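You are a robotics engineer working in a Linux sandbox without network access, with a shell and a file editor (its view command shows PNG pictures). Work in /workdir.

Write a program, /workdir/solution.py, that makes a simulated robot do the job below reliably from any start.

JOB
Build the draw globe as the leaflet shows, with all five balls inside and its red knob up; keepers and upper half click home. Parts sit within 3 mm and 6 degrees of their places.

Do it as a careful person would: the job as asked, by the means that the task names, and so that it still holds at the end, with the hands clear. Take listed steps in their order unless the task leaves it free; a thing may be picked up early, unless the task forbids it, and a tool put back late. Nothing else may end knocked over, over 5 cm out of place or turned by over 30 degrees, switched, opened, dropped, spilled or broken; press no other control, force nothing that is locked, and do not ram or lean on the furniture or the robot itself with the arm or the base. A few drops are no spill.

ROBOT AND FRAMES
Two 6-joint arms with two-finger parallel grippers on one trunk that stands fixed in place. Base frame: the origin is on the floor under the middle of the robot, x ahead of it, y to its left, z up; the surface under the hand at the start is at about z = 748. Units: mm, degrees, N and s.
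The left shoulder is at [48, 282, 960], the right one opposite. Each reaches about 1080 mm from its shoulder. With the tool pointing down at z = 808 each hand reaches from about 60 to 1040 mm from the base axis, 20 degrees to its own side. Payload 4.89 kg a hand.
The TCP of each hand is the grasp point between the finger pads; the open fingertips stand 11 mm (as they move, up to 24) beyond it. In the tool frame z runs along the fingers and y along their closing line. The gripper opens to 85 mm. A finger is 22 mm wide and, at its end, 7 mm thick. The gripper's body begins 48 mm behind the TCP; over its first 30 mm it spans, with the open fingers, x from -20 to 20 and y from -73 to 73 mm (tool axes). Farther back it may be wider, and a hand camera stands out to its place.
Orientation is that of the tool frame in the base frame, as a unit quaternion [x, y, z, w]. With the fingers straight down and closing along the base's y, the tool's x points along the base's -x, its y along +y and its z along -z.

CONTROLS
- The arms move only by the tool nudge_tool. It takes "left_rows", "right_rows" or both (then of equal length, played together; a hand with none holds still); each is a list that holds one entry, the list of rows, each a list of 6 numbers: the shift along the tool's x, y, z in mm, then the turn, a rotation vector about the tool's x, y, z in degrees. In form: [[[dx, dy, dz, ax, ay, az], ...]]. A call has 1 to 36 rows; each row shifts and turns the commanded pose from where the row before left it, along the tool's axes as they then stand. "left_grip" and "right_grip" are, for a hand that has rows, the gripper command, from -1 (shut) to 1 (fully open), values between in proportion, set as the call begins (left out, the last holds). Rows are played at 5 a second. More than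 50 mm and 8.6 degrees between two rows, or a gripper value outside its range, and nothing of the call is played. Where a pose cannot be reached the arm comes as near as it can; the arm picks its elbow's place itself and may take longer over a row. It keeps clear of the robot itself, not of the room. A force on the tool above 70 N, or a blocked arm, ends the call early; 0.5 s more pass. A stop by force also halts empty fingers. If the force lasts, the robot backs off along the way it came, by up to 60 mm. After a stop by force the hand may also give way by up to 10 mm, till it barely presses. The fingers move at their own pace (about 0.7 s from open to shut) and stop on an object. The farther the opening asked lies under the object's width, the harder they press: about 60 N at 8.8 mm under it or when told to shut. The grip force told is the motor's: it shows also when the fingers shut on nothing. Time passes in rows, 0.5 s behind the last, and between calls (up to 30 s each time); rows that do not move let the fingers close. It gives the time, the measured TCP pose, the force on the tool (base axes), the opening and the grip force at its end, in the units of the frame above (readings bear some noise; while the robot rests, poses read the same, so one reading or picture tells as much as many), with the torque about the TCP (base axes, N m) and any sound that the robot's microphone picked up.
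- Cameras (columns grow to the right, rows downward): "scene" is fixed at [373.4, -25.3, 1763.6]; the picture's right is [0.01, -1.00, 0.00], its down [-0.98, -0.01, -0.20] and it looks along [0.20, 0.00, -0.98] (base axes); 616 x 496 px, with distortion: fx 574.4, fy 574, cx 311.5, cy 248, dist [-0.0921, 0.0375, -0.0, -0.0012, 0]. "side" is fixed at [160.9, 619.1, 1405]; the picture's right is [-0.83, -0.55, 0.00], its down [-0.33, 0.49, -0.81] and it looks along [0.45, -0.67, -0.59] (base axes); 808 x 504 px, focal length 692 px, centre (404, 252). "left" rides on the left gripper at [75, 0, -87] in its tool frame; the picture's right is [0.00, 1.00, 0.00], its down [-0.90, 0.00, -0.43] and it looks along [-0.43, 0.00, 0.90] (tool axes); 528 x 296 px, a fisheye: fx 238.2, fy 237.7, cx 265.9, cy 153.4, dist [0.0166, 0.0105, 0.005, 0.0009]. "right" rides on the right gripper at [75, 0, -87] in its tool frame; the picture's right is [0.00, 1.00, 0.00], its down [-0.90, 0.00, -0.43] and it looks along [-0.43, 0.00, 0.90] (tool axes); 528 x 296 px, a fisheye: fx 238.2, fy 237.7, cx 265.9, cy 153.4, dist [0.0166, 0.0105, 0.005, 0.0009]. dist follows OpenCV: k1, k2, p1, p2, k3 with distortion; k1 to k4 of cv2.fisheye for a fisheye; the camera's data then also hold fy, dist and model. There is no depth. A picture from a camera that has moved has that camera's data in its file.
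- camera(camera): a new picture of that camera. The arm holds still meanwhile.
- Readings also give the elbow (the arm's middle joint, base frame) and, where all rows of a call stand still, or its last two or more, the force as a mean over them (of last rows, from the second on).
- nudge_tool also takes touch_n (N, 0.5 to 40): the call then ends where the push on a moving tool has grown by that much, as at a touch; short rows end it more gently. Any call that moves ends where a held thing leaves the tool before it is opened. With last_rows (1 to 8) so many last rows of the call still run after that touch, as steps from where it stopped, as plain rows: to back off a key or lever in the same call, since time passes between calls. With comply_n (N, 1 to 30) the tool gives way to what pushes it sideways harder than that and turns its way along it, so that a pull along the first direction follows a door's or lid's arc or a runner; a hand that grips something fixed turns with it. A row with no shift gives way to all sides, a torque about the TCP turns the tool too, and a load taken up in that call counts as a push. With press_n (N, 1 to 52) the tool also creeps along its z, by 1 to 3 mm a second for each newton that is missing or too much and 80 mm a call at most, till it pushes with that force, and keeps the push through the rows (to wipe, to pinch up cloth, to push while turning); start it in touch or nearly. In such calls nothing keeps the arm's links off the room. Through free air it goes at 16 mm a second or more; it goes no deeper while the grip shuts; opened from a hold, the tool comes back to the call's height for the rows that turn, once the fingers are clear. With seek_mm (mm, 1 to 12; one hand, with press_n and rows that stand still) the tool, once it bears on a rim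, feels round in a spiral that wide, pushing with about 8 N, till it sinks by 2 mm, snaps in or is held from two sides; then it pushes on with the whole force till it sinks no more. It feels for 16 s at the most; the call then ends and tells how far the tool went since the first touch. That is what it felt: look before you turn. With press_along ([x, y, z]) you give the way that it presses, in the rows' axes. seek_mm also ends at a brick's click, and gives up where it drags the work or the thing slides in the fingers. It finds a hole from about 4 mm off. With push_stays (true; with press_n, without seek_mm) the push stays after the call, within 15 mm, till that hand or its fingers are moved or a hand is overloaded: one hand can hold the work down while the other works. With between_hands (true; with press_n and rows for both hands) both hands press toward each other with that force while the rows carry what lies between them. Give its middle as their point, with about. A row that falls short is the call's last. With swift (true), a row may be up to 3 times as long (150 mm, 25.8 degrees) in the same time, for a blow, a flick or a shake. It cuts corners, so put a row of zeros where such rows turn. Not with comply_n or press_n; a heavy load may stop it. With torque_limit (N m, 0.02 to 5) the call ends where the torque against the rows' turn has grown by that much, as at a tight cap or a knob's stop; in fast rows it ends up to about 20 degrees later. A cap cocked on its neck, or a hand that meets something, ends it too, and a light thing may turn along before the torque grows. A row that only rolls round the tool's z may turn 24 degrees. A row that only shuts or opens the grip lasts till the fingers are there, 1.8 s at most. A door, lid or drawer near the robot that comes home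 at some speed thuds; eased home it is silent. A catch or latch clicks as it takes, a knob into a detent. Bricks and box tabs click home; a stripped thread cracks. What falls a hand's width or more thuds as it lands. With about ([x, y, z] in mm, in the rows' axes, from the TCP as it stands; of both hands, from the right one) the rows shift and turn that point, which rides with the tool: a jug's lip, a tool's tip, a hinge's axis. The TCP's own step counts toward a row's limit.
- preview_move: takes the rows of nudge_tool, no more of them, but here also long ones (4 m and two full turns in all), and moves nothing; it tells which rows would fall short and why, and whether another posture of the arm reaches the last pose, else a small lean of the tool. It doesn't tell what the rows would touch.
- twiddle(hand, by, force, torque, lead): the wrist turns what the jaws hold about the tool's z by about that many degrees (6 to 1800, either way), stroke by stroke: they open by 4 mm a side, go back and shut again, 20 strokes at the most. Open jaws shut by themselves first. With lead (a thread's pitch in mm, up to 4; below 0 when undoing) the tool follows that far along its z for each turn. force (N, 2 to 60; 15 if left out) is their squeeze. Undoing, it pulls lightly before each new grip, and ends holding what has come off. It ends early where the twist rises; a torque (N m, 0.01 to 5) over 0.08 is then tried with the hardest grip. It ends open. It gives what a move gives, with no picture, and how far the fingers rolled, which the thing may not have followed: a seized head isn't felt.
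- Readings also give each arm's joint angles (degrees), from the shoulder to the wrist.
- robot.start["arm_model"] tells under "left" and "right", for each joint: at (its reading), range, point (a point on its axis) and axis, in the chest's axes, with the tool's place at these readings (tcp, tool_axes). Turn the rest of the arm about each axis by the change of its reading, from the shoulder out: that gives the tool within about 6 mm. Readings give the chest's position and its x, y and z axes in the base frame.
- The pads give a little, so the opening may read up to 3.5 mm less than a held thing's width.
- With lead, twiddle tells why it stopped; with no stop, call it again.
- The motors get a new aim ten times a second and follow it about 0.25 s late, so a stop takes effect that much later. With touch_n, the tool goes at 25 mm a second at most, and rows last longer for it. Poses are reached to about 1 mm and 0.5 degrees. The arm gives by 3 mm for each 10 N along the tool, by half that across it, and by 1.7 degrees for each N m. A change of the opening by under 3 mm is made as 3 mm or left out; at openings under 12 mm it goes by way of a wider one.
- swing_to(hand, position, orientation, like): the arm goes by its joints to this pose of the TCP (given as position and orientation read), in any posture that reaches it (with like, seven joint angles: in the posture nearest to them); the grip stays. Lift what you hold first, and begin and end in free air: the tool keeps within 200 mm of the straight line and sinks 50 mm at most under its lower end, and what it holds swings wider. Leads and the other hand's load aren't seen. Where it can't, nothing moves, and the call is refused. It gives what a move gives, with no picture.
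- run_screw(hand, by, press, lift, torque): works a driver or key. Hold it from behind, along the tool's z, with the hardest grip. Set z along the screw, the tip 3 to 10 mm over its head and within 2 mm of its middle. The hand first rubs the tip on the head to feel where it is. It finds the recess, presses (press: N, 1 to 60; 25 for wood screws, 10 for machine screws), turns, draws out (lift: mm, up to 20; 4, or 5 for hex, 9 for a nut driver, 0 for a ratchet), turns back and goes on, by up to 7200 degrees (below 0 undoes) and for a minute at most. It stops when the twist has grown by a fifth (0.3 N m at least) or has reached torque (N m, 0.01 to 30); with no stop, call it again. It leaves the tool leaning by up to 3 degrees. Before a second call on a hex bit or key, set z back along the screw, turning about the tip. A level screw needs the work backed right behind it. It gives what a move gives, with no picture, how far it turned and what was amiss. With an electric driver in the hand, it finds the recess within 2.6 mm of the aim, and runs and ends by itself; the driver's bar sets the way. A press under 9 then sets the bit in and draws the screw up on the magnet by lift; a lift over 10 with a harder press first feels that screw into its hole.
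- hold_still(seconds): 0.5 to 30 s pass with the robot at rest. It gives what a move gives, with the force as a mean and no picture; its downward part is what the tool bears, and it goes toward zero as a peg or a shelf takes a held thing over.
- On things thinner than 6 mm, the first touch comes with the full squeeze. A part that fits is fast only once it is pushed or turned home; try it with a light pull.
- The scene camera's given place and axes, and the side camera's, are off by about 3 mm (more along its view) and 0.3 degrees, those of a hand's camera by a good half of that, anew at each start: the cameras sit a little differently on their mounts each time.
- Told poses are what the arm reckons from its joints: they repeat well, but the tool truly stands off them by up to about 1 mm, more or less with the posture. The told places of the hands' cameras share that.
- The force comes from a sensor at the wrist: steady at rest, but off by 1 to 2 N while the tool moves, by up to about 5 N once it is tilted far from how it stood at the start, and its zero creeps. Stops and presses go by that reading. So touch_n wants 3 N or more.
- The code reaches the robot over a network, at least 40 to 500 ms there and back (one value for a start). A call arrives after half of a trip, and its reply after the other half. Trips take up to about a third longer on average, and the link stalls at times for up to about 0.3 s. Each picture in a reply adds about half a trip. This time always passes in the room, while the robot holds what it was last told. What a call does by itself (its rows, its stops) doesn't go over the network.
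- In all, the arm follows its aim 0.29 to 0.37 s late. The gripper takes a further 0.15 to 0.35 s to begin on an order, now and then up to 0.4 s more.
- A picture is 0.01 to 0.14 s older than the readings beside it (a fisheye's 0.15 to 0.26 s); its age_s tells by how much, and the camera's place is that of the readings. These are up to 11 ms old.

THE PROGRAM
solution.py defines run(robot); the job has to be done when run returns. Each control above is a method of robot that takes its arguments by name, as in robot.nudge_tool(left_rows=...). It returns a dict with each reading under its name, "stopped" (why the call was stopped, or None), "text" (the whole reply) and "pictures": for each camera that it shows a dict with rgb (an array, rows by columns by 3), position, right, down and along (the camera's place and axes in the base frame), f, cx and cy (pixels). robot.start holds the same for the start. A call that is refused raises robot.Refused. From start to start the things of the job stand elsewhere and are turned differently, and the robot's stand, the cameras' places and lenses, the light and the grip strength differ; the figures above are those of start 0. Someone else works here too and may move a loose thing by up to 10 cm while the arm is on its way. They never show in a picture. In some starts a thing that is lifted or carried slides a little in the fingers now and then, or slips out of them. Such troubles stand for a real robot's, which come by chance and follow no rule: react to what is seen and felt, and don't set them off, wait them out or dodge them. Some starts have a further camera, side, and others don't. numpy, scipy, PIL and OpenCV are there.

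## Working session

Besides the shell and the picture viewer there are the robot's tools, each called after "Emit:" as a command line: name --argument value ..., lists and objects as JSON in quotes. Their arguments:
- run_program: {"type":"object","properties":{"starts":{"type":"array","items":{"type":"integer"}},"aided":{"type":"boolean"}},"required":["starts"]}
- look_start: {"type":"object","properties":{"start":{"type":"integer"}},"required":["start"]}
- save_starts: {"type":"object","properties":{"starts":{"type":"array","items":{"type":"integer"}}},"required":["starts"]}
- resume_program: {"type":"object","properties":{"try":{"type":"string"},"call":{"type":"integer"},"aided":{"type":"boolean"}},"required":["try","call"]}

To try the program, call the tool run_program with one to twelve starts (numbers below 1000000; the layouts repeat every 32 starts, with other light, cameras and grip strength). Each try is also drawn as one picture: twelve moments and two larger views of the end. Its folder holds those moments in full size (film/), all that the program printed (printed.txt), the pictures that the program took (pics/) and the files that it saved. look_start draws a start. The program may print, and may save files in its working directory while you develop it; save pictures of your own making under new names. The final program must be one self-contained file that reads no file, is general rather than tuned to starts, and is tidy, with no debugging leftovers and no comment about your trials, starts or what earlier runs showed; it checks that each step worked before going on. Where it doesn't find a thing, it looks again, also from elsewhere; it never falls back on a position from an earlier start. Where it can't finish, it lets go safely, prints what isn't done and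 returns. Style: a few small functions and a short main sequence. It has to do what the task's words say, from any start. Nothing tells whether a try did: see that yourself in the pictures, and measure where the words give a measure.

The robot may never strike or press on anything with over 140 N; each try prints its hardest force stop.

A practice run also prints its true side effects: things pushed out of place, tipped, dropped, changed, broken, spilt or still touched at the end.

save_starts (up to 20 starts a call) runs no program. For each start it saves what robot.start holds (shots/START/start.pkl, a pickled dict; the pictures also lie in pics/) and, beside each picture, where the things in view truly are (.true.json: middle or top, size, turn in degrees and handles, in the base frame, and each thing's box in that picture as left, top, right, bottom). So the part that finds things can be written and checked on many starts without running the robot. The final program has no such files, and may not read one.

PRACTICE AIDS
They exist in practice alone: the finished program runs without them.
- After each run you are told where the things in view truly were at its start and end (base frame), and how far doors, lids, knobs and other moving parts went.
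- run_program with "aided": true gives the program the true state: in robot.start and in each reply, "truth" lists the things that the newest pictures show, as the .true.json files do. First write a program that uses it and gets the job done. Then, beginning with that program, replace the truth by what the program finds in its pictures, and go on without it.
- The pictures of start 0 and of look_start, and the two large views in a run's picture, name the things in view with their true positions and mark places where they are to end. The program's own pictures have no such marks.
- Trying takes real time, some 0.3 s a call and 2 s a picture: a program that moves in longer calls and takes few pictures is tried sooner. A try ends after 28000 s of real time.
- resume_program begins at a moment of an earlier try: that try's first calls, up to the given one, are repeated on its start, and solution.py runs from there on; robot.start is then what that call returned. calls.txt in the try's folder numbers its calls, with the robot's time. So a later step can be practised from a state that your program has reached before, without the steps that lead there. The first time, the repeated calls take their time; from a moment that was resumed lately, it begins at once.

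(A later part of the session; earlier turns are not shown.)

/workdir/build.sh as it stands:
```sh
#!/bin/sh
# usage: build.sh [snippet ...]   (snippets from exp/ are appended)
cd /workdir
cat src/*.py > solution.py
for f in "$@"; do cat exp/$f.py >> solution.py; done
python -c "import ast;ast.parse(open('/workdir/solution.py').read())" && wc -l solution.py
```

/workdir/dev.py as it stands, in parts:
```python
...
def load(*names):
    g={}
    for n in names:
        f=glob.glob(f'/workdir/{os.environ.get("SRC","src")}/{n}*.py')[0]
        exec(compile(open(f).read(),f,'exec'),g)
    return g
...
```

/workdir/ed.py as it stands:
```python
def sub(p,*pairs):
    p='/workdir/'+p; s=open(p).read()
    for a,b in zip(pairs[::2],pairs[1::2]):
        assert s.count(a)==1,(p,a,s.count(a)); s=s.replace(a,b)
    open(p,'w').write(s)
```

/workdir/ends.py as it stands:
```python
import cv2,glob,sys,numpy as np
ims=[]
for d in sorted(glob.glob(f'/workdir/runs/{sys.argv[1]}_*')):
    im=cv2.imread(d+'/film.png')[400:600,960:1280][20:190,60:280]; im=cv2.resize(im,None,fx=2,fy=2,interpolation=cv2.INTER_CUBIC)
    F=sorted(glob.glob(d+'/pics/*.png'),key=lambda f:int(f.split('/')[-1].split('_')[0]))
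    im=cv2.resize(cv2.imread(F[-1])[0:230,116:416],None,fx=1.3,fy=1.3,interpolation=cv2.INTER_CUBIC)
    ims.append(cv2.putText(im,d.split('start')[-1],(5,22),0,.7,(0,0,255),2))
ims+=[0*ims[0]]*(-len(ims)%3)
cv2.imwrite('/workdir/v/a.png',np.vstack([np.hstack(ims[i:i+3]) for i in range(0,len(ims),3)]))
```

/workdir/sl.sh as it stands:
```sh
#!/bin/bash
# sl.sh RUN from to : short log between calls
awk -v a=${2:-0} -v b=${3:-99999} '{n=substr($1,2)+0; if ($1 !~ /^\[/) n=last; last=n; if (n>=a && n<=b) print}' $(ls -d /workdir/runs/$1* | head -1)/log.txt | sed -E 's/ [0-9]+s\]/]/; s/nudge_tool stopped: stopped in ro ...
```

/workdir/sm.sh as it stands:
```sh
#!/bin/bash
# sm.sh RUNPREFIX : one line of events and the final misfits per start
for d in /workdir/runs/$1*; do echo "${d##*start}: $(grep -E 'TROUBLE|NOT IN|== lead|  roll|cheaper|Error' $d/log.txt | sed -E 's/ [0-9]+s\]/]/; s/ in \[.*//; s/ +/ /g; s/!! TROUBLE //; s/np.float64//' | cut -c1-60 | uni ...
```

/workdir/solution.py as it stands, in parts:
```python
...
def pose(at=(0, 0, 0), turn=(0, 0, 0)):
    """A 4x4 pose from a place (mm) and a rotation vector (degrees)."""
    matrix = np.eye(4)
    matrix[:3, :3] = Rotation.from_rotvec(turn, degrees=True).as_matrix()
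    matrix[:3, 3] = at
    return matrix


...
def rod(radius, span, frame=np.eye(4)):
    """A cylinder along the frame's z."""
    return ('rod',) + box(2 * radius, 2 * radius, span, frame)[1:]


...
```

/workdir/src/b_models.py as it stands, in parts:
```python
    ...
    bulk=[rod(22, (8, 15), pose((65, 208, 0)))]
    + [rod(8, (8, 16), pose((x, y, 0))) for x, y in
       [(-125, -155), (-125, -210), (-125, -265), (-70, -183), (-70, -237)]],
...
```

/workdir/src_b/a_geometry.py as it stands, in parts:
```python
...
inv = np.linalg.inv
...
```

Emit:
run_program --starts '[1040,1043,174,176,177,184]' --aided true

```text
start 1040: the program ran to its end; ended at 1273 s after 518 calls; force stops 0; side effects: none; picture: runs/046_start1040/film.png
truly, at the start (base frame, mm): draw globe base middle [667.0, -26.0, 752.0], turned -90.0 degrees; forked upright middle [839.0, -108.0, 799.0], turned -167.0 degrees; forked upright middle [871.0, 52.0, 799.0], turned 92.0 degrees; lower globe half middle [645.0, -238.0, 779.0], turned 90.0 degrees; number ball middle [814.0, 288.0, 747.0], turned -82.0 degrees; number ball middle [758.0, 45.0, 747.0], turned 71.0 degrees; number ball middle [826.0, 32.0, 747.0], turned 51.0 degrees; number ball middle [912.0, -75.0, 747.0], turned -165.0 degrees; number ball middle [590.0, 275.0, 747.0], turned -38.0 degrees; hand wheel middle [898.0, 2.0, 761.0], turned -145.0 degrees; axle keeper middle [782.0, 1.0, 748.0], turned -45.0 degrees; axle keeper middle [784.0, -60.0, 748.0], turned 22.0 degrees; upper globe half middle [685.0, 202.0, 785.0], turned 1.0 degrees; draw globe leaflet middle [461.0, 6.0, 873.0], turned 90.0 degrees; batter funnel middle [645.0, 415.0, 800.0], turned 90.0 degrees; folded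 blue t-shirt middle [744.0, -508.0, 791.0], turned 90.0 degrees
truly, at the end (base frame, mm): draw globe base middle [668.0, -27.0, 752.0], turned -89.0 degrees; forked upright middle [667.0, 46.0, 805.0], turned -89.0 degrees; forked upright middle [669.0, -100.0, 805.0], turned 91.0 degrees; lower globe half middle [668.0, -28.0, 825.0], turned 91.0 degrees; number ball middle [683.0, -36.0, 815.0], turned -105.0 degrees; number ball middle [667.0, -41.0, 813.0], turned -152.0 degrees; number ball middle [673.0, -25.0, 813.0], turned 102.0 degrees; number ball middle [661.0, -17.0, 813.0], turned 112.0 degrees; number ball middle [656.0, -31.0, 813.0], turned -49.0 degrees; hand wheel middle [670.0, -119.0, 850.0], turned -89.0 degrees; axle keeper middle [669.0, -100.0, 867.0], turned -87.0 degrees; axle keeper middle [667.0, 46.0, 867.0], turned -90.0 degrees; upper globe half middle [668.0, -28.0, 888.0], turned -81.0 degrees; batter dispenser leaflet middle [459.0, 625.0, 873.0], turned 90.0 degrees; batter funnel middle [645.0, 415.0, 800.0], turned 90.0 degrees; square post middle [620.0, 795.0, 829.0], turned 90.0 degrees
keeper: it was moved
keeper: the fingers met something
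ball: it slipped out of the fingers
ball: it is not where it was
The draw globe is built.

start 1043: the program ran to its end; ended at 1594 s after 668 calls; force stops 0; side effects: none; picture: runs/046_start1043/film.png
truly, at the start (base frame, mm): draw globe base middle [697.0, 27.0, 752.0], turned -92.0 degrees; forked upright middle [593.0, 349.0, 799.0], turned -95.0 degrees; forked upright middle [507.0, 182.0, 799.0], turned -179.0 degrees; lower globe half middle [755.0, 238.0, 779.0], turned -90.0 degrees; number ball middle [671.0, 147.0, 747.0], turned -23.0 degrees; number ball middle [806.0, -238.0, 755.0], turned 175.0 degrees; number ball middle [567.0, 3.0, 751.0], turned -89.0 degrees; number ball middle [787.0, 93.0, 747.0], turned 174.0 degrees; number ball middle [493.0, -153.0, 747.0], turned -123.0 degrees; hand wheel middle [543.0, 124.0, 761.0], turned 111.0 degrees; axle keeper middle [604.0, 158.0, 756.0], turned -79.0 degrees; axle keeper middle [603.0, 117.0, 748.0], turned 60.0 degrees; upper globe half middle [704.0, -179.0, 785.0], turned -90.0 degrees; folded blue t-shirt middle [656.0, 508.0, 791.0], turned -90.0 degrees; folded blue t-shirt middle [658.0, 515.0, 771.0], turned -89.0 degrees; folded blue t-shirt middle [646.0, 509.0, 750.0], turned -91.0 degrees
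truly, at the end (base frame, mm): draw globe base middle [698.0, 27.0, 752.0], turned -92.0 degrees; forked upright middle [695.0, -46.0, 805.0], turned -92.0 degrees; forked upright middle [701.0, 100.0, 805.0], turned -92.0 degrees; lower globe half middle [698.0, 28.0, 825.0], turned -92.0 degrees; number ball middle [708.0, 37.0, 813.0], turned 83.0 degrees; number ball middle [698.0, 28.0, 820.0], turned -106.0 degrees; number ball middle [697.0, 14.0, 813.0], turned 4.0 degrees; number ball middle [710.0, 22.0, 813.0], turned -115.0 degrees; number ball middle [685.0, 29.0, 813.0], turned -80.0 degrees; hand wheel middle [695.0, -64.0, 850.0], turned 88.0 degrees; axle keeper middle [701.0, 100.0, 867.0], turned 87.0 degrees; axle keeper middle [695.0, -46.0, 867.0], turned -93.0 degrees; upper globe half middle [698.0, 28.0, 888.0], turned -108.0 degrees; folded blue t-shirt middle [656.0, 508.0, 791.0], turned -90.0 degrees; bridge bar middle [560.0, -625.0, 754.0], turned -90.0 degrees; thumb nut middle [560.0, -455.0, 756.0], turned -90.0 degrees
upright: it slid in the fingers
keeper: it did not click
keeper: it slipped out of the fingers
keeper: it is not where it was
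The draw globe is built.

start 174: the program ran to its end; ended at 1055 s after 463 calls; force stops 0; side effects: none; picture: runs/046_start174/film.png
truly, at the start (base frame, mm): draw globe base middle [715.0, -24.0, 752.0], turned 95.0 degrees; forked upright middle [781.0, -371.0, 778.0], turned -91.0 degrees; forked upright middle [832.0, -258.0, 807.0], turned 150.0 degrees; lower globe half middle [645.0, -238.0, 779.0], turned 90.0 degrees; number ball middle [558.0, 244.0, 747.0], turned -56.0 degrees; number ball middle [772.0, 125.0, 755.0], turned 77.0 degrees; number ball middle [674.0, 114.0, 755.0], turned 56.0 degrees; number ball middle [863.0, 257.0, 755.0], turned 172.0 degrees; number ball middle [907.0, 185.0, 747.0], turned -79.0 degrees; hand wheel middle [868.0, -134.0, 761.0], turned -162.0 degrees; axle keeper middle [741.0, -363.0, 748.0], turned 92.0 degrees; axle keeper middle [855.0, 52.0, 748.0], turned -96.0 degrees; upper globe half middle [640.0, 195.0, 785.0], turned 90.0 degrees; folded blue t-shirt middle [744.0, -508.0, 791.0], turned 90.0 degrees; folded blue t-shirt middle [742.0, -515.0, 771.0], turned 91.0 degrees; folded blue t-shirt middle [754.0, -509.0, 750.0], turned 89.0 degrees
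truly, at the end (base frame, mm): draw globe base middle [715.0, -23.0, 752.0], turned 95.0 degrees; forked upright middle [710.0, 49.0, 805.0], turned 95.0 degrees; forked upright middle [722.0, -96.0, 805.0], turned 95.0 degrees; lower globe half middle [716.0, -24.0, 825.0], turned 95.0 degrees; number ball middle [728.0, -16.0, 813.0], turned -81.0 degrees; number ball middle [711.0, -12.0, 813.0], turned 115.0 degrees; number ball middle [704.0, -27.0, 813.0], turned 40.0 degrees; number ball middle [717.0, -24.0, 819.0], turned -178.0 degrees; number ball middle [723.0, -36.0, 814.0], turned -112.0 degrees; hand wheel middle [708.0, 69.0, 850.0], turned -85.0 degrees; axle keeper middle [722.0, -96.0, 867.0], turned -85.0 degrees; axle keeper middle [710.0, 49.0, 867.0], turned 94.0 degrees; upper globe half middle [716.0, -24.0, 888.0], turned 44.0 degrees; batter dispenser leaflet middle [459.0, 625.0, 873.0], turned 90.0 degrees; batter funnel middle [645.0, 415.0, 800.0], turned 90.0 degrees; square post middle [620.0, 795.0, 829.0], turned 90.0 degrees
ball: the fingers met something
The draw globe is built.

start 176: the program ran to its end; ended at 1164 s after 477 calls; force stops 0; side effects: none; picture: runs/046_start176/film.png
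truly, at the start (base frame, mm): draw globe base middle [667.0, -26.0, 752.0], turned -90.0 degrees; forked upright middle [839.0, -108.0, 799.0], turned -167.0 degrees; forked upright middle [871.0, 52.0, 799.0], turned 92.0 degrees; lower globe half middle [645.0, -238.0, 779.0], turned 90.0 degrees; number ball middle [814.0, 288.0, 747.0], turned -82.0 degrees; number ball middle [758.0, 45.0, 747.0], turned 71.0 degrees; number ball middle [826.0, 32.0, 747.0], turned 51.0 degrees; number ball middle [912.0, -75.0, 747.0], turned -165.0 degrees; number ball middle [590.0, 275.0, 747.0], turned -38.0 degrees; hand wheel middle [898.0, 2.0, 761.0], turned -145.0 degrees; axle keeper middle [782.0, 1.0, 748.0], turned -45.0 degrees; axle keeper middle [784.0, -60.0, 748.0], turned 22.0 degrees; upper globe half middle [685.0, 202.0, 785.0], turned 1.0 degrees; batter funnel middle [645.0, 415.0, 800.0], turned 90.0 degrees; draw globe leaflet middle [461.0, 6.0, 873.0], turned 90.0 degrees; folded blue t-shirt middle [744.0, -508.0, 791.0], turned 90.0 degrees
truly, at the end (base frame, mm): draw globe base middle [667.0, -26.0, 752.0], turned -90.0 degrees; forked upright middle [667.0, 47.0, 805.0], turned 90.0 degrees; forked upright middle [667.0, -99.0, 805.0], turned 90.0 degrees; lower globe half middle [667.0, -26.0, 825.0], turned 90.0 degrees; number ball middle [666.0, -40.0, 813.0], turned -153.0 degrees; number ball middle [657.0, -27.0, 813.0], turned -119.0 degrees; number ball middle [665.0, -13.0, 813.0], turned 39.0 degrees; number ball middle [687.0, -26.0, 817.0], turned -60.0 degrees; number ball middle [673.0, -26.0, 813.0], turned -125.0 degrees; hand wheel middle [668.0, -116.0, 850.0], turned -90.0 degrees; axle keeper middle [667.0, -99.0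, 867.0], turned -90.0 degrees; axle keeper middle [667.0, 47.0, 867.0], turned -90.0 degrees; upper globe half middle [667.0, -26.0, 888.0], turned 21.0 degrees; batter dispenser leaflet middle [459.0, 625.0, 873.0], turned 90.0 degrees; batter funnel middle [645.0, 415.0, 800.0], turned 90.0 degrees; square post middle [620.0, 795.0, 829.0], turned 90.0 degrees
The draw globe is built.

start 177: the program ran to its end; ended at 1133 s after 478 calls; force stops 0; side effects: none; picture: runs/046_start177/film.png
truly, at the start (base frame, mm): draw globe base middle [668.0, -7.0, 752.0], turned 173.0 degrees; forked upright middle [526.0, 36.0, 756.0], turned 90.0 degrees; forked upright middle [484.0, -91.0, 799.0], turned 86.0 degrees; lower globe half middle [705.0, 188.0, 779.0], turned -90.0 degrees; number ball middle [570.0, -203.0, 762.0], turned -6.0 degrees; number ball middle [528.0, -369.0, 747.0], turned -36.0 degrees; number ball middle [515.0, -230.0, 762.0], turned -14.0 degrees; number ball middle [541.0, 196.0, 755.0], turned 5.0 degrees; number ball middle [439.0, -195.0, 747.0], turned -10.0 degrees; hand wheel middle [480.0, 51.0, 748.0], turned 89.0 degrees; axle keeper middle [461.0, 221.0, 748.0], turned 33.0 degrees; axle keeper middle [618.0, 101.0, 755.0], turned -90.0 degrees; upper globe half middle [660.0, -256.0, 785.0], turned 75.0 degrees; batter funnel middle [705.0, -465.0, 800.0], turned -90.0 degrees; drip catcher middle [580.0, -430.0, 761.0], turned -90.0 degrees; folded blue t-shirt middle [606.0, 458.0, 791.0], turned -90.0 degrees
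truly, at the end (base frame, mm): draw globe base middle [668.0, -8.0, 752.0], turned 173.0 degrees; forked upright middle [595.0, 1.0, 805.0], turned 173.0 degrees; forked upright middle [740.0, -16.0, 805.0], turned 173.0 degrees; lower globe half middle [668.0, -7.0, 825.0], turned 173.0 degrees; number ball middle [660.0, 3.0, 813.0], turned -123.0 degrees; number ball middle [675.0, 4.0, 813.0], turned 31.0 degrees; number ball middle [669.0, -10.0, 813.0], turned 9.0 degrees; number ball middle [655.0, -13.0, 814.0], turned -66.0 degrees; number ball middle [684.0, -8.0, 814.0], turned -152.0 degrees; hand wheel middle [577.0, 3.0, 850.0], turned 173.0 degrees; axle keeper middle [595.0, 1.0, 867.0], turned 173.0 degrees; axle keeper middle [740.0, -16.0, 867.0], turned 173.0 degrees; upper globe half middle [668.0, -7.0, 888.0], turned 59.0 degrees; folded blue t-shirt middle [606.0, 458.0, 791.0], turned -90.0 degrees; thumb nut middle [510.0, -505.0, 756.0], turned -90.0 degrees; folded blue t-shirt middle [608.0, 465.0, 771.0], turned -89.0 degrees
The draw globe is built.

start 184: the program ran to its end; ended at 1159 s after 478 calls; force stops 0; side effects: none; picture: runs/046_start184/film.png
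truly, at the start (base frame, mm): draw globe base middle [648.0, 128.0, 752.0], turned -89.0 degrees; forked upright middle [740.0, 189.0, 799.0], turned -34.0 degrees; forked upright middle [606.0, 451.0, 799.0], turned -103.0 degrees; lower globe half middle [705.0, 338.0, 779.0], turned -90.0 degrees; number ball middle [520.0, 129.0, 751.0], turned -168.0 degrees; number ball middle [449.0, 117.0, 747.0], turned 98.0 degrees; number ball middle [555.0, -61.0, 755.0], turned -108.0 degrees; number ball middle [503.0, -71.0, 755.0], turned -55.0 degrees; number ball middle [522.0, 189.0, 747.0], turned -24.0 degrees; hand wheel middle [540.0, 46.0, 761.0], turned 105.0 degrees; axle keeper middle [471.0, 217.0, 748.0], turned -109.0 degrees; axle keeper middle [563.0, 235.0, 750.0], turned -90.0 degrees; upper globe half middle [657.0, -57.0, 785.0], turned 71.0 degrees; folded blue t-shirt middle [606.0, 608.0, 791.0], turned -90.0 degrees; folded blue t-shirt middle [608.0, 615.0, 771.0], turned -89.0 degrees; folded blue t-shirt middle [596.0, 609.0, 750.0], turned -91.0 degrees
truly, at the end (base frame, mm): draw globe base middle [649.0, 128.0, 752.0], turned -89.0 degrees; forked upright middle [648.0, 201.0, 805.0], turned -89.0 degrees; forked upright middle [650.0, 55.0, 805.0], turned -89.0 degrees; lower globe half middle [649.0, 127.0, 825.0], turned -89.0 degrees; number ball middle [649.0, 127.0, 820.0], turned -110.0 degrees; number ball middle [648.0, 141.0, 813.0], turned 125.0 degrees; number ball middle [635.0, 127.0, 813.0], turned 1.0 degrees; number ball middle [650.0, 114.0, 813.0], turned -84.0 degrees; number ball middle [661.0, 133.0, 813.0], turned -38.0 degrees; hand wheel middle [650.0, 36.0, 850.0], turned 91.0 degrees; axle keeper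 middle [648.0, 201.0, 867.0], turned 90.0 degrees; axle keeper middle [650.0, 55.0, 867.0], turned 91.0 degrees; upper globe half middle [649.0, 127.0, 888.0], turned 104.0 degrees; folded blue t-shirt middle [606.0, 608.0, 791.0], turned -90.0 degrees; bridge bar middle [510.0, -525.0, 754.0], turned -90.0 degrees; folded blue t-shirt middle [608.0, 615.0, 771.0], turned -89.0 degrees
ball: the fingers did not close on it as planned
The draw globe is built.
```

```bash
cd /workdir; ./sm.sh 046; for s in 1040 1043 174 176 177 184; do echo $s; grep -A8 "== lead push" runs/046_start$s/log.txt | grep -E "globe|stopped" | cut -c1-150 | head -3; done; grep -B9 "met something\|did not close" runs/046_start{1040,174,184}/log.txt | grep -E "pick|there|stopped|TROUBLE" | cut -d: -f2- | cut -c1-170
```

```text
1040: [141] cheaper 22.0 5.8;[202] cheaper 22.0 6.7;[205] it was moved;[219] cheaper 22.0 6.8;[226] the fingers met something;[234] cheaper 22.0 7.2;[314] == lead push;[426] it slipped out of the fingers;[442] it is not where it was;  real 1326s cpu 202s rss 412
1043: [72] it slid in the fingers;[160] cheaper 17.0 5.8;[217] it did not click;[257] cheaper 17.3 6.4;[295] it slipped out of the fingers;[303] it is not where it was;[361] cheaper 22.0 7.8;[445] == lead push;[636] == lead upper half [-0.6 0.1 0.0 0.8 0.0 -0.0];[653] == lead push;  real 1557s cpu 256s rss 442
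174: [172] cheaper 17.8 5.9;[251] == lead push;[279] the fingers met something;  real 1093s cpu 154s rss 425
176: [140] cheaper 22.0 5.8;[195] cheaper 22.0 10.3;[270] == lead push;[458] == lead upper half [-1.7 0.1 0.0 1.0 -0.0 -0.0];  real 1261s cpu 169s rss 407
177: [173] cheaper 22.0 6.4;[251] == lead push;[264] == lead lower half [ 2.0 -0.8 -0.0 -0.1 -0.0 0.0];[461] == lead upper half [ 1.2 -0.0 0.0 -0.5 -0.0 -0.0];  real 1130s cpu 159s rss 410
184: [170] cheaper 22.0 6.4;[249] == lead push;[342] the fingers did not close on it as planned;[372] roll ((4.360505656663268), array([-10.4, 0.0, -0.0]));  real 1180s cpu 191s rss 407
1040
[327 836s]     globe low[-0.5 -0.1] upr[-0.6  0.7] upr[-0.7 -0.2] han[-0.4 -0.6] kee[-0.4 -0.1] kee[-0.8  0.9] base moved [ 0.1 -0.1 -0.0]
1043
[458 1119s]     globe low[0.9 0.6] upr[-0.1  0.0] upr[0.1 0.6] kee[0.3 1.1] han[0.9 0.1] kee[0.1 0.5] base moved [0.1 0.1 0.0]
[666 1580s]     globe low[-0.5  0.9] upr[0.4 0.1] upr[-0.5  0.5] kee[-0.1  0.6] han[0.4 0.9] kee[0.7 0.4] upp[-0.4  0.7] base moved [-0.0 -0.2  0.1]
174
[264 623s]     globe low[-0.8 -0.4] upr[-1.1 -0.2] upr[ 0.2 -0.1] han[-0.8 -0.9] kee[ 0.5 -0.0] kee[ 1.0 -0.4] base moved [ 0.3 -0.2  0.0]
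176
[283 707s]     globe low[1.2 0.6] upr[0.1 0.3] upr[-0.4  0.1] han[0.6 0.9] kee[-0.0  0.3] kee[-0.4  0.6] base moved [-0.1 -0.2  0.0]
177
[264 636s]     globe low[-2.0  0.7] upr[-0.2  0.5] upr[0.2 0.1] han[-1.2  0.9] kee[0.5 0.0] kee[-1.3  0.2] base moved [-0.0  0.1 -0.0]
[281 679s]     globe low[ 0.5 -0.0] upr[-0.0  0.3] upr[ 0.4 -0.1] han[ 1.4 -0.1] kee[0.3 0.2] kee[-0.7  0.3] base moved [ 0.7  0.0 -0.0]
184
[264 634s]     globe low[1.1 0.4] upr[ 0.0 -0.1] upr[0.1 0.7] han[1.1 1.1] kee[0.3 0.4] kee[0.1 0.5] base moved [ 0.3 -0.4 -0.0]
runs/046_start1040/log.txt-[205 516s] !! TROUBLE it was moved in ['fit_one', 'fetch', 'g', 'pick_up']
runs/046_start1040/log.txt-[219 551s]   pick right cost 6.8 tilt 34/30 w 20.5 at [-57.1 -21.8   9.2] up [-1.0  0.1 -0.0]
runs/046_start1040/log.txt-[222 571s]     there True keeper edge 0.56 err[-4.4 -0.6  0.0] tilt 90/90 yaw -37/23.0
 stopped in row 8 (right hand): the force on the tool changed by as much as was asked | heard: None
[226 579s] !! TROUBLE the fingers met something in ['fetch', 'g', 'pick_up', 'close_on']
runs/046_start174/log.txt-[272 650s]   pick left cost 1.2 tilt 0/0 w 15 at [  35.2 -147.7   15.5] up [0.0 0.0 1.0]
runs/046_start174/log.txt-[275 654s]     there True ball edge 0.34 err[-1.8  1.7  0.5] tilt 0/0 yaw -180/56.0
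 stopped in row 5 (left hand): the force on the tool changed by as much as was asked | heard: None
[279 660s] !! TROUBLE the fingers met something in ['fetch', 'g', 'pick_up', 'close_on']
runs/046_start184/log.txt-[314 757s]   pick right cost 1.2 tilt 0/0 w 15 at [ -83.0 -190.9   16.8] up [0.0 0.0 1.0]
runs/046_start184/log.txt-[317 764s]     there True ball edge 0.57 err[-0.4 -1.1  2.0] tilt 0/0 yaw -0/-108.0
runs/046_start184/log.txt-[334 803s]   pick right cost 1.7 tilt 15/15 w 15 at [-134.7 -201.2   18.9] up [0.0 0.0 1.0]
runs/046_start184/log.txt-[337 811s]     there True ball edge 0.38 err[-0.2 -1.2  3.7] tilt 0/0 yaw -0/-55.0
[342 820s] !! TROUBLE the fingers did not close on it as planned in ['fetch', 'g', 'pick_up', 'close_on']
```

```bash
cd /workdir; ./sl.sh 046_start174 264 296 | cut -c1-130; ./sl.sh 046_start184 328 385 | cut -c1-130; python - <<'E'
import pickle,glob,numpy as np
np.set_printoptions(precision=1,suppress=True,linewidth=200)
H=np.array([(-125, -155), (-125, -210), (-125, -265), (-70, -183), (-70, -237)]); out=set()
for f in sorted(glob.glob('runs/0[234]*')):
    C=sorted(int(x.split('/v')[-1][:-4]) for x in glob.glob(f+'/st/v*.pkl'))
    for n in C[20:60:8]:
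        r=pickle.load(open(f'{f}/st/v{n}.pkl','rb'))
        if r[3]['bench'] is None: continue
        for t in r[5]:
            if t['name']=='number ball':
                p=(np.linalg.inv(r[3]['bench'])@np.r_[t['centre'],1])[:3]; d=np.hypot(*(H-p[:2]).T).min()
                if d<17: out.add((round(d),round(p[2])))
print(sorted(out))
E
```

```text
[264] like follow_base base 1.33 err[-1.6 -0.3 0.0] tilt 0/0 yaw 95/95.0
[264] globe low[-0.8 -0.4] upr[-1.1 -0.2] upr[0.2 -0.1] han[-0.8 -0.9] kee[0.5 -0.0] kee[1.0 -0.4] base moved [0.3 -0.2 0.0]
[264] like confirm hand wheel 1.22 err[-1.4 -1.4 -0.0] tilt 1/1 yaw 95/-85.0
[264] == ball (real 703s cpu 112s)
[272] like relocate ball 1.01 err[-1.8 1.7 0.5] tilt 0/0 yaw -180/56.0
[272] pick left cost 1.2 tilt 0/0 w 15 at [35.2 -147.7 15.5] up [0.0 0.0 1.0]
[275] there True ball edge 0.34 err[-1.8 1.7 0.5] tilt 0/0 yaw -180/56.0
[277] touch
[279] !! TROUBLE the fingers met something in ['fetch', 'g', 'pick_up', 'close_on']
[281] == ball (real 730s cpu 115s)
[287] like relocate ball 0.91 err[-1.9 1.5 0.5] tilt 0/0 yaw -180/56.0
[287] pick left cost 1.9 tilt 15/15 w 15 at [35.3 -147.5 15.5] up [0.0 0.0 1.0]
[290] there True ball edge 0.34 err[-1.8 1.6 0.5] tilt 0/0 yaw -180/56.0
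[295] held gap 14.9
[328] == ball (real 838s cpu 128s)
[334] like relocate ball 0.89 err[-0.2 -1.3 3.9] tilt 0/0 yaw -0/-55.0
[334] pick right cost 1.7 tilt 15/15 w 15 at [-134.7 -201.2 18.9] up [0.0 0.0 1.0]
[337] there True ball edge 0.38 err[-0.2 -1.2 3.7] tilt 0/0 yaw -0/-55.0
[342] !! TROUBLE the fingers did not close on it as planned in ['fetch', 'g', 'pick_up', 'close_on']
[344] == ball (real 871s cpu 133s)
[350] like relocate ball 1.05 err[-0.5 -1.6 2.5] tilt 0/36 yaw -0/-56.0
[350] pick right cost 2.2 tilt 15/15 w 15 at [-131.0 -197.5 17.5] up [0.0 0.0 1.0]
[353] there True ball edge 0.57 err[-0.6 -1.9 3.1] tilt 0/36 yaw -0/-56.0
[358] held gap 14.8
[360] sighted 0.59 [0.4 0.4 0.0] err[-0.6 -0.9 2.7] tilt 1/36 yaw 150/94.0
[362] short -2.5 F [-0.4 0.7 0.1]
[364] == ball (real 914s cpu 139s)
[372] like relocate ball 1.28 err[-0.3 -0.9 2.7] tilt 0/150 yaw -0/-168.0
[372] roll (np.float64(4.360505656663268), array([-10.4, 0.0, -0.0]))
[376] press 5 moved [0.7 -0.1 0.3] clicked False
[381] == ball (real 984s cpu 163s)
[(1, 22), (2, 23), (3, 22), (3, 23), (4, 23), (14, 15), (15, 15), (16, 15), (17, 15)]
```

```bash
cd /workdir; python - <<'E'
from ed import sub
sub('src/b_models.py',"rod(8, (8, 16), pose((x, y, 0)))","rod(6, (8, 16), pose((x, y, 0)))")
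E
./build.sh; cp solution.py final_v4.py; rm -rf src_v4; cp -r src src_v4; grep -n "open(\|pickle\|LOG\|truth" solution.py
```

```text
1829 solution.py
```

Emit:
run_program --starts '[1044,1045,1046,1047,1048,1049,1050,1051,1052]'

```text
start 1044: the program ran to its end; ended at 1477 s after 558 calls; force stops 0; side effects: none; picture: runs/047_start1044/film.png
truly, at the start (base frame, mm): draw globe base middle [690.0, 30.0, 752.0], turned -90.0 degrees; forked upright middle [808.0, -14.0, 799.0], turned -77.0 degrees; forked upright middle [507.0, -58.0, 799.0], turned 63.0 degrees; lower globe half middle [755.0, 238.0, 779.0], turned -90.0 degrees; number ball middle [539.0, -295.0, 747.0], turned -2.0 degrees; number ball middle [614.0, -277.0, 747.0], turned -149.0 degrees; number ball middle [576.0, -304.0, 747.0], turned -7.0 degrees; number ball middle [794.0, -83.0, 747.0], turned -110.0 degrees; number ball middle [707.0, -87.0, 747.0], turned -161.0 degrees; hand wheel middle [530.0, -11.0, 761.0], turned -108.0 degrees; axle keeper middle [531.0, 352.0, 748.0], turned 135.0 degrees; axle keeper middle [582.0, -54.0, 748.0], turned 167.0 degrees; upper globe half middle [713.0, -181.0, 785.0], turned -84.0 degrees; batter funnel middle [755.0, -415.0, 800.0], turned -90.0 degrees; drip catcher middle [630.0, -380.0, 761.0], turned -90.0 degrees; thumb nut middle [560.0, -380.0, 756.0], turned -90.0 degrees
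truly, at the end (base frame, mm): draw globe base middle [691.0, 29.0, 752.0], turned -91.0 degrees; forked upright middle [690.0, -44.0, 805.0], turned -91.0 degrees; forked upright middle [692.0, 103.0, 805.0], turned 89.0 degrees; lower globe half middle [691.0, 30.0, 825.0], turned -91.0 degrees; number ball middle [690.0, 30.0, 819.0], turned 84.0 degrees; number ball middle [697.0, 41.0, 813.0], turned 139.0 degrees; number ball middle [676.0, 33.0, 814.0], turned 126.0 degrees; number ball middle [694.0, 16.0, 813.0], turned -154.0 degrees; number ball middle [704.0, 28.0, 813.0], turned -110.0 degrees; hand wheel middle [690.0, -63.0, 850.0], turned -91.0 degrees; axle keeper middle [692.0, 103.0, 867.0], turned 89.0 degrees; axle keeper middle [690.0, -44.0, 867.0], turned -91.0 degrees; upper globe half middle [692.0, 30.0, 888.0], turned -88.0 degrees; folded blue t-shirt middle [656.0, 508.0, 791.0], turned -90.0 degrees; bridge bar middle [560.0, -625.0, 754.0], turned -90.0 degrees; thumb nut middle [560.0, -455.0, 756.0], turned -90.0 degrees
keeper: it was moved
The draw globe is built.

start 1045: the program ran to its end; ended at 1230 s after 514 calls; force stops 0; side effects: none; picture: runs/047_start1045/film.png
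truly, at the start (base frame, mm): draw globe base middle [690.0, -20.0, 752.0], turned -90.0 degrees; forked upright middle [791.0, 36.0, 799.0], turned 37.0 degrees; forked upright middle [582.0, -109.0, 799.0], turned -2.0 degrees; lower globe half middle [755.0, 188.0, 779.0], turned -90.0 degrees; number ball middle [735.0, -171.0, 755.0], turned 27.0 degrees; number ball middle [551.0, 3.0, 751.0], turned 163.0 degrees; number ball middle [809.0, -84.0, 747.0], turned -149.0 degrees; number ball middle [786.0, -173.0, 755.0], turned 116.0 degrees; number ball middle [608.0, -347.0, 747.0], turned 64.0 degrees; hand wheel middle [495.0, -70.0, 748.0], turned -139.0 degrees; axle keeper middle [529.0, 69.0, 748.0], turned -167.0 degrees; axle keeper middle [542.0, 194.0, 756.0], turned 96.0 degrees; upper globe half middle [773.0, -295.0, 785.0], turned 88.0 degrees; thumb nut middle [560.0, -430.0, 756.0], turned -90.0 degrees; drip catcher middle [630.0, -430.0, 761.0], turned -90.0 degrees; batter funnel middle [755.0, -465.0, 800.0], turned -90.0 degrees
truly, at the end (base frame, mm): draw globe base middle [690.0, -20.0, 752.0], turned -90.0 degrees; forked upright middle [690.0, 53.0, 805.0], turned 90.0 degrees; forked upright middle [690.0, -93.0, 805.0], turned -90.0 degrees; lower globe half middle [690.0, -20.0, 825.0], turned -90.0 degrees; number ball middle [685.0, -20.0, 813.0], turned 57.0 degrees; number ball middle [690.0, -34.0, 813.0], turned -76.0 degrees; number ball middle [693.0, -7.0, 813.0], turned -107.0 degrees; number ball middle [700.0, -22.0, 813.0], turned 124.0 degrees; number ball middle [670.0, -20.0, 817.0], turned 38.0 degrees; hand wheel middle [689.0, -110.0, 850.0], turned -90.0 degrees; axle keeper middle [690.0, -93.0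, 867.0], turned 90.0 degrees; axle keeper middle [690.0, 53.0, 867.0], turned 90.0 degrees; upper globe half middle [690.0, -20.0, 888.0], turned 64.0 degrees; thumb nut middle [560.0, -505.0, 756.0], turned -90.0 degrees; folded blue t-shirt middle [656.0, 458.0, 791.0], turned -90.0 degrees; thumb nut middle [560.0, -430.0, 756.0], turned -90.0 degrees
hand wheel: it slid in the fingers
hand wheel: it slipped out of the fingers
The draw globe is built.

start 1046: the program ran to its end; ended at 1294 s after 479 calls; force stops 0; side effects: none; picture: runs/047_start1046/film.png
truly, at the start (base frame, mm): draw globe base middle [690.0, 80.0, 752.0], turned -90.0 degrees; forked upright middle [562.0, 408.0, 799.0], turned 40.0 degrees; forked upright middle [604.0, 161.0, 799.0], turned 55.0 degrees; lower globe half middle [755.0, 288.0, 779.0], turned -90.0 degrees; number ball middle [528.0, 23.0, 747.0], turned -72.0 degrees; number ball middle [667.0, -91.0, 755.0], turned 97.0 degrees; number ball middle [514.0, -143.0, 747.0], turned -163.0 degrees; number ball middle [794.0, 70.0, 747.0], turned -144.0 degrees; number ball middle [621.0, -75.0, 755.0], turned 144.0 degrees; hand wheel middle [526.0, -22.0, 761.0], turned -15.0 degrees; axle keeper middle [521.0, 184.0, 748.0], turned -17.0 degrees; axle keeper middle [591.0, 244.0, 756.0], turned -152.0 degrees; upper globe half middle [760.0, -145.0, 785.0], turned -90.0 degrees; drip catcher middle [630.0, -330.0, 761.0], turned -90.0 degrees; batter funnel middle [755.0, -365.0, 800.0], turned -90.0 degrees; thumb nut middle [560.0, -330.0, 756.0], turned -90.0 degrees
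truly, at the end (base frame, mm): draw globe base middle [690.0, 80.0, 752.0], turned -90.0 degrees; forked upright middle [690.0, 7.0, 805.0], turned 90.0 degrees; forked upright middle [689.0, 153.0, 805.0], turned 90.0 degrees; lower globe half middle [690.0, 80.0, 825.0], turned -90.0 degrees; number ball middle [692.0, 91.0, 813.0], turned -37.0 degrees; number ball middle [703.0, 80.0, 813.0], turned 171.0 degrees; number ball middle [678.0, 87.0, 813.0], turned -41.0 degrees; number ball middle [694.0, 68.0, 813.0], turned 6.0 degrees; number ball middle [679.0, 72.0, 813.0], turned 171.0 degrees; hand wheel middle [690.0, -10.0, 850.0], turned 90.0 degrees; axle keeper middle [690.0, 7.0, 867.0], turned -89.0 degrees; axle keeper middle [689.0, 153.0, 867.0], turned 90.0 degrees; upper globe half middle [690.0, 80.0, 888.0], turned -81.0 degrees; folded blue t-shirt middle [656.0, 558.0, 791.0], turned -90.0 degrees; bridge bar middle [560.0, -575.0, 754.0], turned -90.0 degrees; folded blue t-shirt middle [658.0, 565.0, 771.0], turned -89.0 degrees
upright: it slipped out of the fingers
upright: it slid in the fingers
The draw globe is built.

start 1047: the program ran to its end; ended at 1287 s after 503 calls; force stops 0; side effects: none; picture: runs/047_start1047/film.png
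truly, at the start (base frame, mm): draw globe base middle [690.0, 80.0, 752.0], turned -90.0 degrees; forked upright middle [662.0, 367.0, 807.0], turned -166.0 degrees; forked upright middle [785.0, 144.0, 799.0], turned -28.0 degrees; lower globe half middle [755.0, 288.0, 779.0], turned -90.0 degrees; number ball middle [500.0, -212.0, 747.0], turned -21.0 degrees; number ball middle [592.0, -180.0, 755.0], turned -1.0 degrees; number ball middle [541.0, 119.0, 747.0], turned 42.0 degrees; number ball middle [788.0, -227.0, 747.0], turned 35.0 degrees; number ball middle [789.0, -26.0, 747.0], turned 162.0 degrees; hand wheel middle [592.0, 154.0, 761.0], turned 177.0 degrees; axle keeper middle [607.0, 301.0, 756.0], turned 29.0 degrees; axle keeper middle [575.0, 3.0, 748.0], turned 157.0 degrees; upper globe half middle [709.0, -131.0, 785.0], turned -82.0 degrees; batter funnel middle [755.0, -365.0, 800.0], turned -90.0 degrees; drip catcher middle [630.0, -330.0, 761.0], turned -90.0 degrees; thumb nut middle [560.0, -330.0, 756.0], turned -90.0 degrees
truly, at the end (base frame, mm): draw globe base middle [690.0, 80.0, 752.0], turned -90.0 degrees; forked upright middle [691.0, 7.0, 805.0], turned -90.0 degrees; forked upright middle [691.0, 153.0, 805.0], turned -90.0 degrees; lower globe half middle [690.0, 80.0, 825.0], turned -90.0 degrees; number ball middle [675.0, 89.0, 816.0], turned -144.0 degrees; number ball middle [688.0, 81.0, 813.0], turned 47.0 degrees; number ball middle [686.0, 66.0, 814.0], turned 68.0 degrees; number ball middle [702.0, 74.0, 813.0], turned -59.0 degrees; number ball middle [700.0, 89.0, 813.0], turned 121.0 degrees; hand wheel middle [691.0, -13.0, 850.0], turned -90.0 degrees; axle keeper middle [691.0, 153.0, 867.0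], turned 88.0 degrees; axle keeper middle [691.0, 7.0, 867.0], turned -89.0 degrees; upper globe half middle [691.0, 80.0, 888.0], turned -81.0 degrees; folded blue t-shirt middle [656.0, 558.0, 791.0], turned -90.0 degrees; bridge bar middle [560.0, -575.0, 754.0], turned -90.0 degrees; folded blue t-shirt middle [658.0, 565.0, 771.0], turned -89.0 degrees
keeper: it was moved
hand wheel: it slid in the fingers
The draw globe is built.

start 1048: the program ran to its end; ended at 1086 s after 448 calls; force stops 0; side effects: none; picture: runs/047_start1048/film.png
truly, at the start (base frame, mm): draw globe base middle [648.0, 128.0, 752.0], turned -89.0 degrees; forked upright middle [740.0, 189.0, 799.0], turned -34.0 degrees; forked upright middle [606.0, 451.0, 799.0], turned -103.0 degrees; lower globe half middle [705.0, 338.0, 779.0], turned -90.0 degrees; number ball middle [520.0, 129.0, 751.0], turned -168.0 degrees; number ball middle [449.0, 117.0, 747.0], turned 98.0 degrees; number ball middle [555.0, -61.0, 755.0], turned -108.0 degrees; number ball middle [503.0, -71.0, 755.0], turned -55.0 degrees; number ball middle [522.0, 189.0, 747.0], turned -24.0 degrees; hand wheel middle [540.0, 46.0, 761.0], turned 105.0 degrees; axle keeper middle [471.0, 217.0, 748.0], turned -109.0 degrees; axle keeper middle [563.0, 235.0, 750.0], turned -90.0 degrees; upper globe half middle [657.0, -57.0, 785.0], turned 71.0 degrees; thumb nut middle [510.0, -280.0, 756.0], turned -90.0 degrees; drip catcher middle [580.0, -280.0, 761.0], turned -90.0 degrees; batter funnel middle [705.0, -315.0, 800.0], turned -90.0 degrees
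truly, at the end (base frame, mm): draw globe base middle [648.0, 128.0, 752.0], turned -89.0 degrees; forked upright middle [647.0, 201.0, 805.0], turned -89.0 degrees; forked upright middle [649.0, 55.0, 805.0], turned -89.0 degrees; lower globe half middle [649.0, 127.0, 825.0], turned -89.0 degrees; number ball middle [639.0, 136.0, 813.0], turned -115.0 degrees; number ball middle [660.0, 125.0, 813.0], turned 162.0 degrees; number ball middle [654.0, 139.0, 813.0], turned -178.0 degrees; number ball middle [650.0, 114.0, 813.0], turned 53.0 degrees; number ball middle [637.0, 121.0, 813.0], turned 55.0 degrees; hand wheel middle [650.0, 36.0, 850.0], turned 90.0 degrees; axle keeper middle [647.0, 201.0, 867.0], turned 91.0 degrees; axle keeper middle [649.0, 55.0, 867.0], turned 91.0 degrees; upper globe half middle [648.0, 127.0, 888.0], turned 101.0 degrees; folded blue t-shirt middle [606.0, 608.0, 791.0], turned -90.0 degrees; bridge bar middle [510.0, -525.0, 754.0], turned -90.0 degrees; folded blue t-shirt middle [608.0, 615.0, 771.0], turned -89.0 degrees
The draw globe is built.

start 1049: the program ran to its end; ended at 1290 s after 510 calls; force stops 0; side effects: none; picture: runs/047_start1049/film.png
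truly, at the start (base frame, mm): draw globe base middle [691.0, -28.0, 752.0], turned -91.0 degrees; forked upright middle [619.0, 133.0, 807.0], turned -81.0 degrees; forked upright middle [614.0, 226.0, 807.0], turned 152.0 degrees; lower globe half middle [755.0, 188.0, 779.0], turned -90.0 degrees; number ball middle [636.0, -173.0, 755.0], turned 116.0 degrees; number ball middle [592.0, -197.0, 755.0], turned 66.0 degrees; number ball middle [493.0, -143.0, 747.0], turned -24.0 degrees; number ball middle [573.0, 122.0, 755.0], turned -128.0 degrees; number ball middle [747.0, -350.0, 747.0], turned -10.0 degrees; hand wheel middle [571.0, -97.0, 761.0], turned 121.0 degrees; axle keeper middle [598.0, 45.0, 748.0], turned 105.0 degrees; axle keeper middle [531.0, 243.0, 756.0], turned 174.0 degrees; upper globe half middle [760.0, -245.0, 785.0], turned -90.0 degrees; batter funnel middle [755.0, -465.0, 800.0], turned -90.0 degrees; drip catcher middle [630.0, -430.0, 761.0], turned -90.0 degrees; thumb nut middle [560.0, -430.0, 756.0], turned -90.0 degrees
truly, at the end (base frame, mm): draw globe base middle [690.0, -27.0, 752.0], turned -92.0 degrees; forked upright middle [692.0, 46.0, 805.0], turned -91.0 degrees; forked upright middle [688.0, -100.0, 805.0], turned 89.0 degrees; lower globe half middle [690.0, -27.0, 825.0], turned 88.0 degrees; number ball middle [704.0, -29.0, 813.0], turned 58.0 degrees; number ball middle [697.0, -15.0, 813.0], turned 99.0 degrees; number ball middle [678.0, -30.0, 813.0], turned -72.0 degrees; number ball middle [692.0, -40.0, 813.0], turned 149.0 degrees; number ball middle [691.0, -27.0, 820.0], turned -24.0 degrees; hand wheel middle [688.0, -118.0, 850.0], turned -92.0 degrees; axle keeper middle [688.0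, -100.0, 867.0], turned 89.0 degrees; axle keeper middle [692.0, 46.0, 867.0], turned 88.0 degrees; upper globe half middle [691.0, -27.0, 888.0], turned 106.0 degrees; thumb nut middle [560.0, -505.0, 756.0], turned -90.0 degrees; folded blue t-shirt middle [656.0, 458.0, 791.0], turned -90.0 degrees; bridge bar middle [560.0, -675.0, 754.0], turned -90.0 degrees
lower half: it slipped out of the fingers
upper half: it slipped out of the fingers
The draw globe is built.

start 1050: the program ran to its end; ended at 1255 s after 465 calls; force stops 0; side effects: none; picture: runs/047_start1050/film.png
truly, at the start (base frame, mm): draw globe base middle [622.0, 67.0, 752.0], turned -89.0 degrees; forked upright middle [562.0, 420.0, 784.0], turned 0.0 degrees; forked upright middle [461.0, 259.0, 799.0], turned -171.0 degrees; lower globe half middle [705.0, 288.0, 779.0], turned -90.0 degrees; number ball middle [587.0, -165.0, 755.0], turned 97.0 degrees; number ball middle [456.0, -200.0, 747.0], turned -93.0 degrees; number ball middle [439.0, -13.0, 747.0], turned -14.0 degrees; number ball middle [733.0, 70.0, 747.0], turned -43.0 degrees; number ball middle [519.0, -273.0, 747.0], turned 96.0 degrees; hand wheel middle [494.0, 11.0, 761.0], turned -123.0 degrees; axle keeper middle [509.0, 153.0, 748.0], turned -168.0 degrees; axle keeper middle [460.0, 169.0, 748.0], turned 139.0 degrees; upper globe half middle [686.0, -154.0, 785.0], turned -6.0 degrees; batter funnel middle [705.0, -365.0, 800.0], turned -90.0 degrees; drip catcher middle [580.0, -330.0, 761.0], turned -90.0 degrees; thumb nut middle [510.0, -330.0, 756.0], turned -90.0 degrees
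truly, at the end (base frame, mm): draw globe base middle [621.0, 66.0, 752.0], turned -91.0 degrees; forked upright middle [621.0, -7.0, 805.0], turned -90.0 degrees; forked upright middle [622.0, 139.0, 805.0], turned -91.0 degrees; lower globe half middle [622.0, 65.0, 825.0], turned -91.0 degrees; number ball middle [614.0, 76.0, 813.0], turned 95.0 degrees; number ball middle [623.0, 52.0, 813.0], turned -26.0 degrees; number ball middle [610.0, 60.0, 813.0], turned 105.0 degrees; number ball middle [626.0, 67.0, 813.0], turned -45.0 degrees; number ball middle [638.0, 75.0, 817.0], turned 119.0 degrees; hand wheel middle [621.0, -27.0, 850.0], turned 89.0 degrees; axle keeper middle [621.0, -7.0, 867.0], turned -91.0 degrees; axle keeper middle [622.0, 139.0, 867.0], turned 89.0 degrees; upper globe half middle [622.0, 65.0, 888.0], turned 40.0 degrees; folded blue t-shirt middle [606.0, 558.0, 791.0], turned -90.0 degrees; bridge bar middle [510.0, -575.0, 754.0], turned -90.0 degrees; folded blue t-shirt middle [608.0, 565.0, 771.0], turned -89.0 degrees
The draw globe is built.

start 1051: the program ran to its end; ended at 1313 s after 501 calls; force stops 0; side effects: none; picture: runs/047_start1051/film.png
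truly, at the start (base frame, mm): draw globe base middle [690.0, 130.0, 752.0], turned -90.0 degrees; forked upright middle [806.0, 153.0, 799.0], turned 48.0 degrees; forked upright middle [587.0, 363.0, 807.0], turned 81.0 degrees; lower globe half middle [755.0, 338.0, 779.0], turned -90.0 degrees; number ball middle [811.0, 33.0, 747.0], turned 152.0 degrees; number ball middle [501.0, 254.0, 747.0], turned 38.0 degrees; number ball middle [598.0, 167.0, 747.0], turned 46.0 degrees; number ball middle [625.0, -85.0, 755.0], turned -86.0 degrees; number ball middle [516.0, -86.0, 747.0], turned 135.0 degrees; hand wheel middle [537.0, 57.0, 761.0], turned -124.0 degrees; axle keeper middle [595.0, 44.0, 748.0], turned -109.0 degrees; axle keeper middle [662.0, 432.0, 753.0], turned 90.0 degrees; upper globe half middle [730.0, -135.0, 785.0], turned -68.0 degrees; batter funnel middle [755.0, -315.0, 800.0], turned -90.0 degrees; folded blue t-shirt middle [656.0, 608.0, 791.0], turned -90.0 degrees; drip catcher middle [630.0, -280.0, 761.0], turned -90.0 degrees
truly, at the end (base frame, mm): draw globe base middle [690.0, 130.0, 752.0], turned -90.0 degrees; forked upright middle [690.0, 203.0, 805.0], turned 90.0 degrees; forked upright middle [690.0, 57.0, 805.0], turned 90.0 degrees; lower globe half middle [690.0, 130.0, 825.0], turned -90.0 degrees; number ball middle [679.0, 132.0, 813.0], turned 95.0 degrees; number ball middle [689.0, 143.0, 813.0], turned 66.0 degrees; number ball middle [685.0, 118.0, 813.0], turned 26.0 degrees; number ball middle [702.0, 136.0, 813.0], turned 149.0 degrees; number ball middle [699.0, 121.0, 813.0], turned 154.0 degrees; hand wheel middle [690.0, 38.0, 850.0], turned 89.0 degrees; axle keeper middle [690.0, 57.0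, 867.0], turned -89.0 degrees; axle keeper middle [690.0, 203.0, 867.0], turned 90.0 degrees; upper globe half middle [691.0, 130.0, 888.0], turned -55.0 degrees; folded blue t-shirt middle [656.0, 608.0, 791.0], turned -90.0 degrees; bridge bar middle [560.0, -525.0, 754.0], turned -90.0 degrees; folded blue t-shirt middle [658.0, 615.0, 771.0], turned -89.0 degrees
keeper: it was moved
The draw globe is built.

start 1052: the program ran to its end; ended at 1362 s after 564 calls; force stops 0; side effects: none; picture: runs/047_start1052/film.png
truly, at the start (base frame, mm): draw globe base middle [690.0, 80.0, 752.0], turned -90.0 degrees; forked upright middle [660.0, 408.0, 799.0], turned -37.0 degrees; forked upright middle [555.0, 8.0, 799.0], turned 7.0 degrees; lower globe half middle [755.0, 288.0, 779.0], turned -90.0 degrees; number ball middle [770.0, 150.0, 747.0], turned -61.0 degrees; number ball middle [579.0, -269.0, 747.0], turned 18.0 degrees; number ball middle [550.0, -70.0, 755.0], turned -169.0 degrees; number ball middle [595.0, 137.0, 747.0], turned 130.0 degrees; number ball middle [608.0, 22.0, 747.0], turned -128.0 degrees; hand wheel middle [794.0, 29.0, 761.0], turned -76.0 degrees; axle keeper middle [589.0, 192.0, 753.0], turned -73.0 degrees; axle keeper middle [513.0, 352.0, 748.0], turned -8.0 degrees; upper globe half middle [721.0, -133.0, 785.0], turned -69.0 degrees; thumb nut middle [560.0, -330.0, 756.0], turned -90.0 degrees; drip catcher middle [630.0, -330.0, 761.0], turned -90.0 degrees; batter funnel middle [755.0, -365.0, 800.0], turned -90.0 degrees
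truly, at the end (base frame, mm): draw globe base middle [690.0, 80.0, 752.0], turned -90.0 degrees; forked upright middle [691.0, 7.0, 805.0], turned 90.0 degrees; forked upright middle [690.0, 153.0, 805.0], turned 90.0 degrees; lower globe half middle [690.0, 81.0, 825.0], turned -90.0 degrees; number ball middle [678.0, 87.0, 813.0], turned 107.0 degrees; number ball middle [690.0, 81.0, 820.0], turned -17.0 degrees; number ball middle [680.0, 72.0, 813.0], turned 119.0 degrees; number ball middle [701.0, 72.0, 814.0], turned -15.0 degrees; number ball middle [692.0, 94.0, 813.0], turned 173.0 degrees; hand wheel middle [690.0, -9.0, 850.0], turned 90.0 degrees; axle keeper middle [690.0, 153.0, 867.0], turned 90.0 degrees; axle keeper middle [691.0, 7.0, 867.0], turned -90.0 degrees; upper globe half middle [690.0, 81.0, 888.0], turned -97.0 degrees; folded blue t-shirt middle [656.0, 558.0, 791.0], turned -90.0 degrees; bridge bar middle [560.0, -575.0, 754.0], turned -90.0 degrees; folded blue t-shirt middle [658.0, 565.0, 771.0], turned -89.0 degrees
making room: the fingers met something
making room: it was moved
upright: it slipped out of the fingers
upright: it slid in the fingers
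The draw globe is built.
```

```bash
cd /workdir; python ends.py 047
```

```text
(no output)
```

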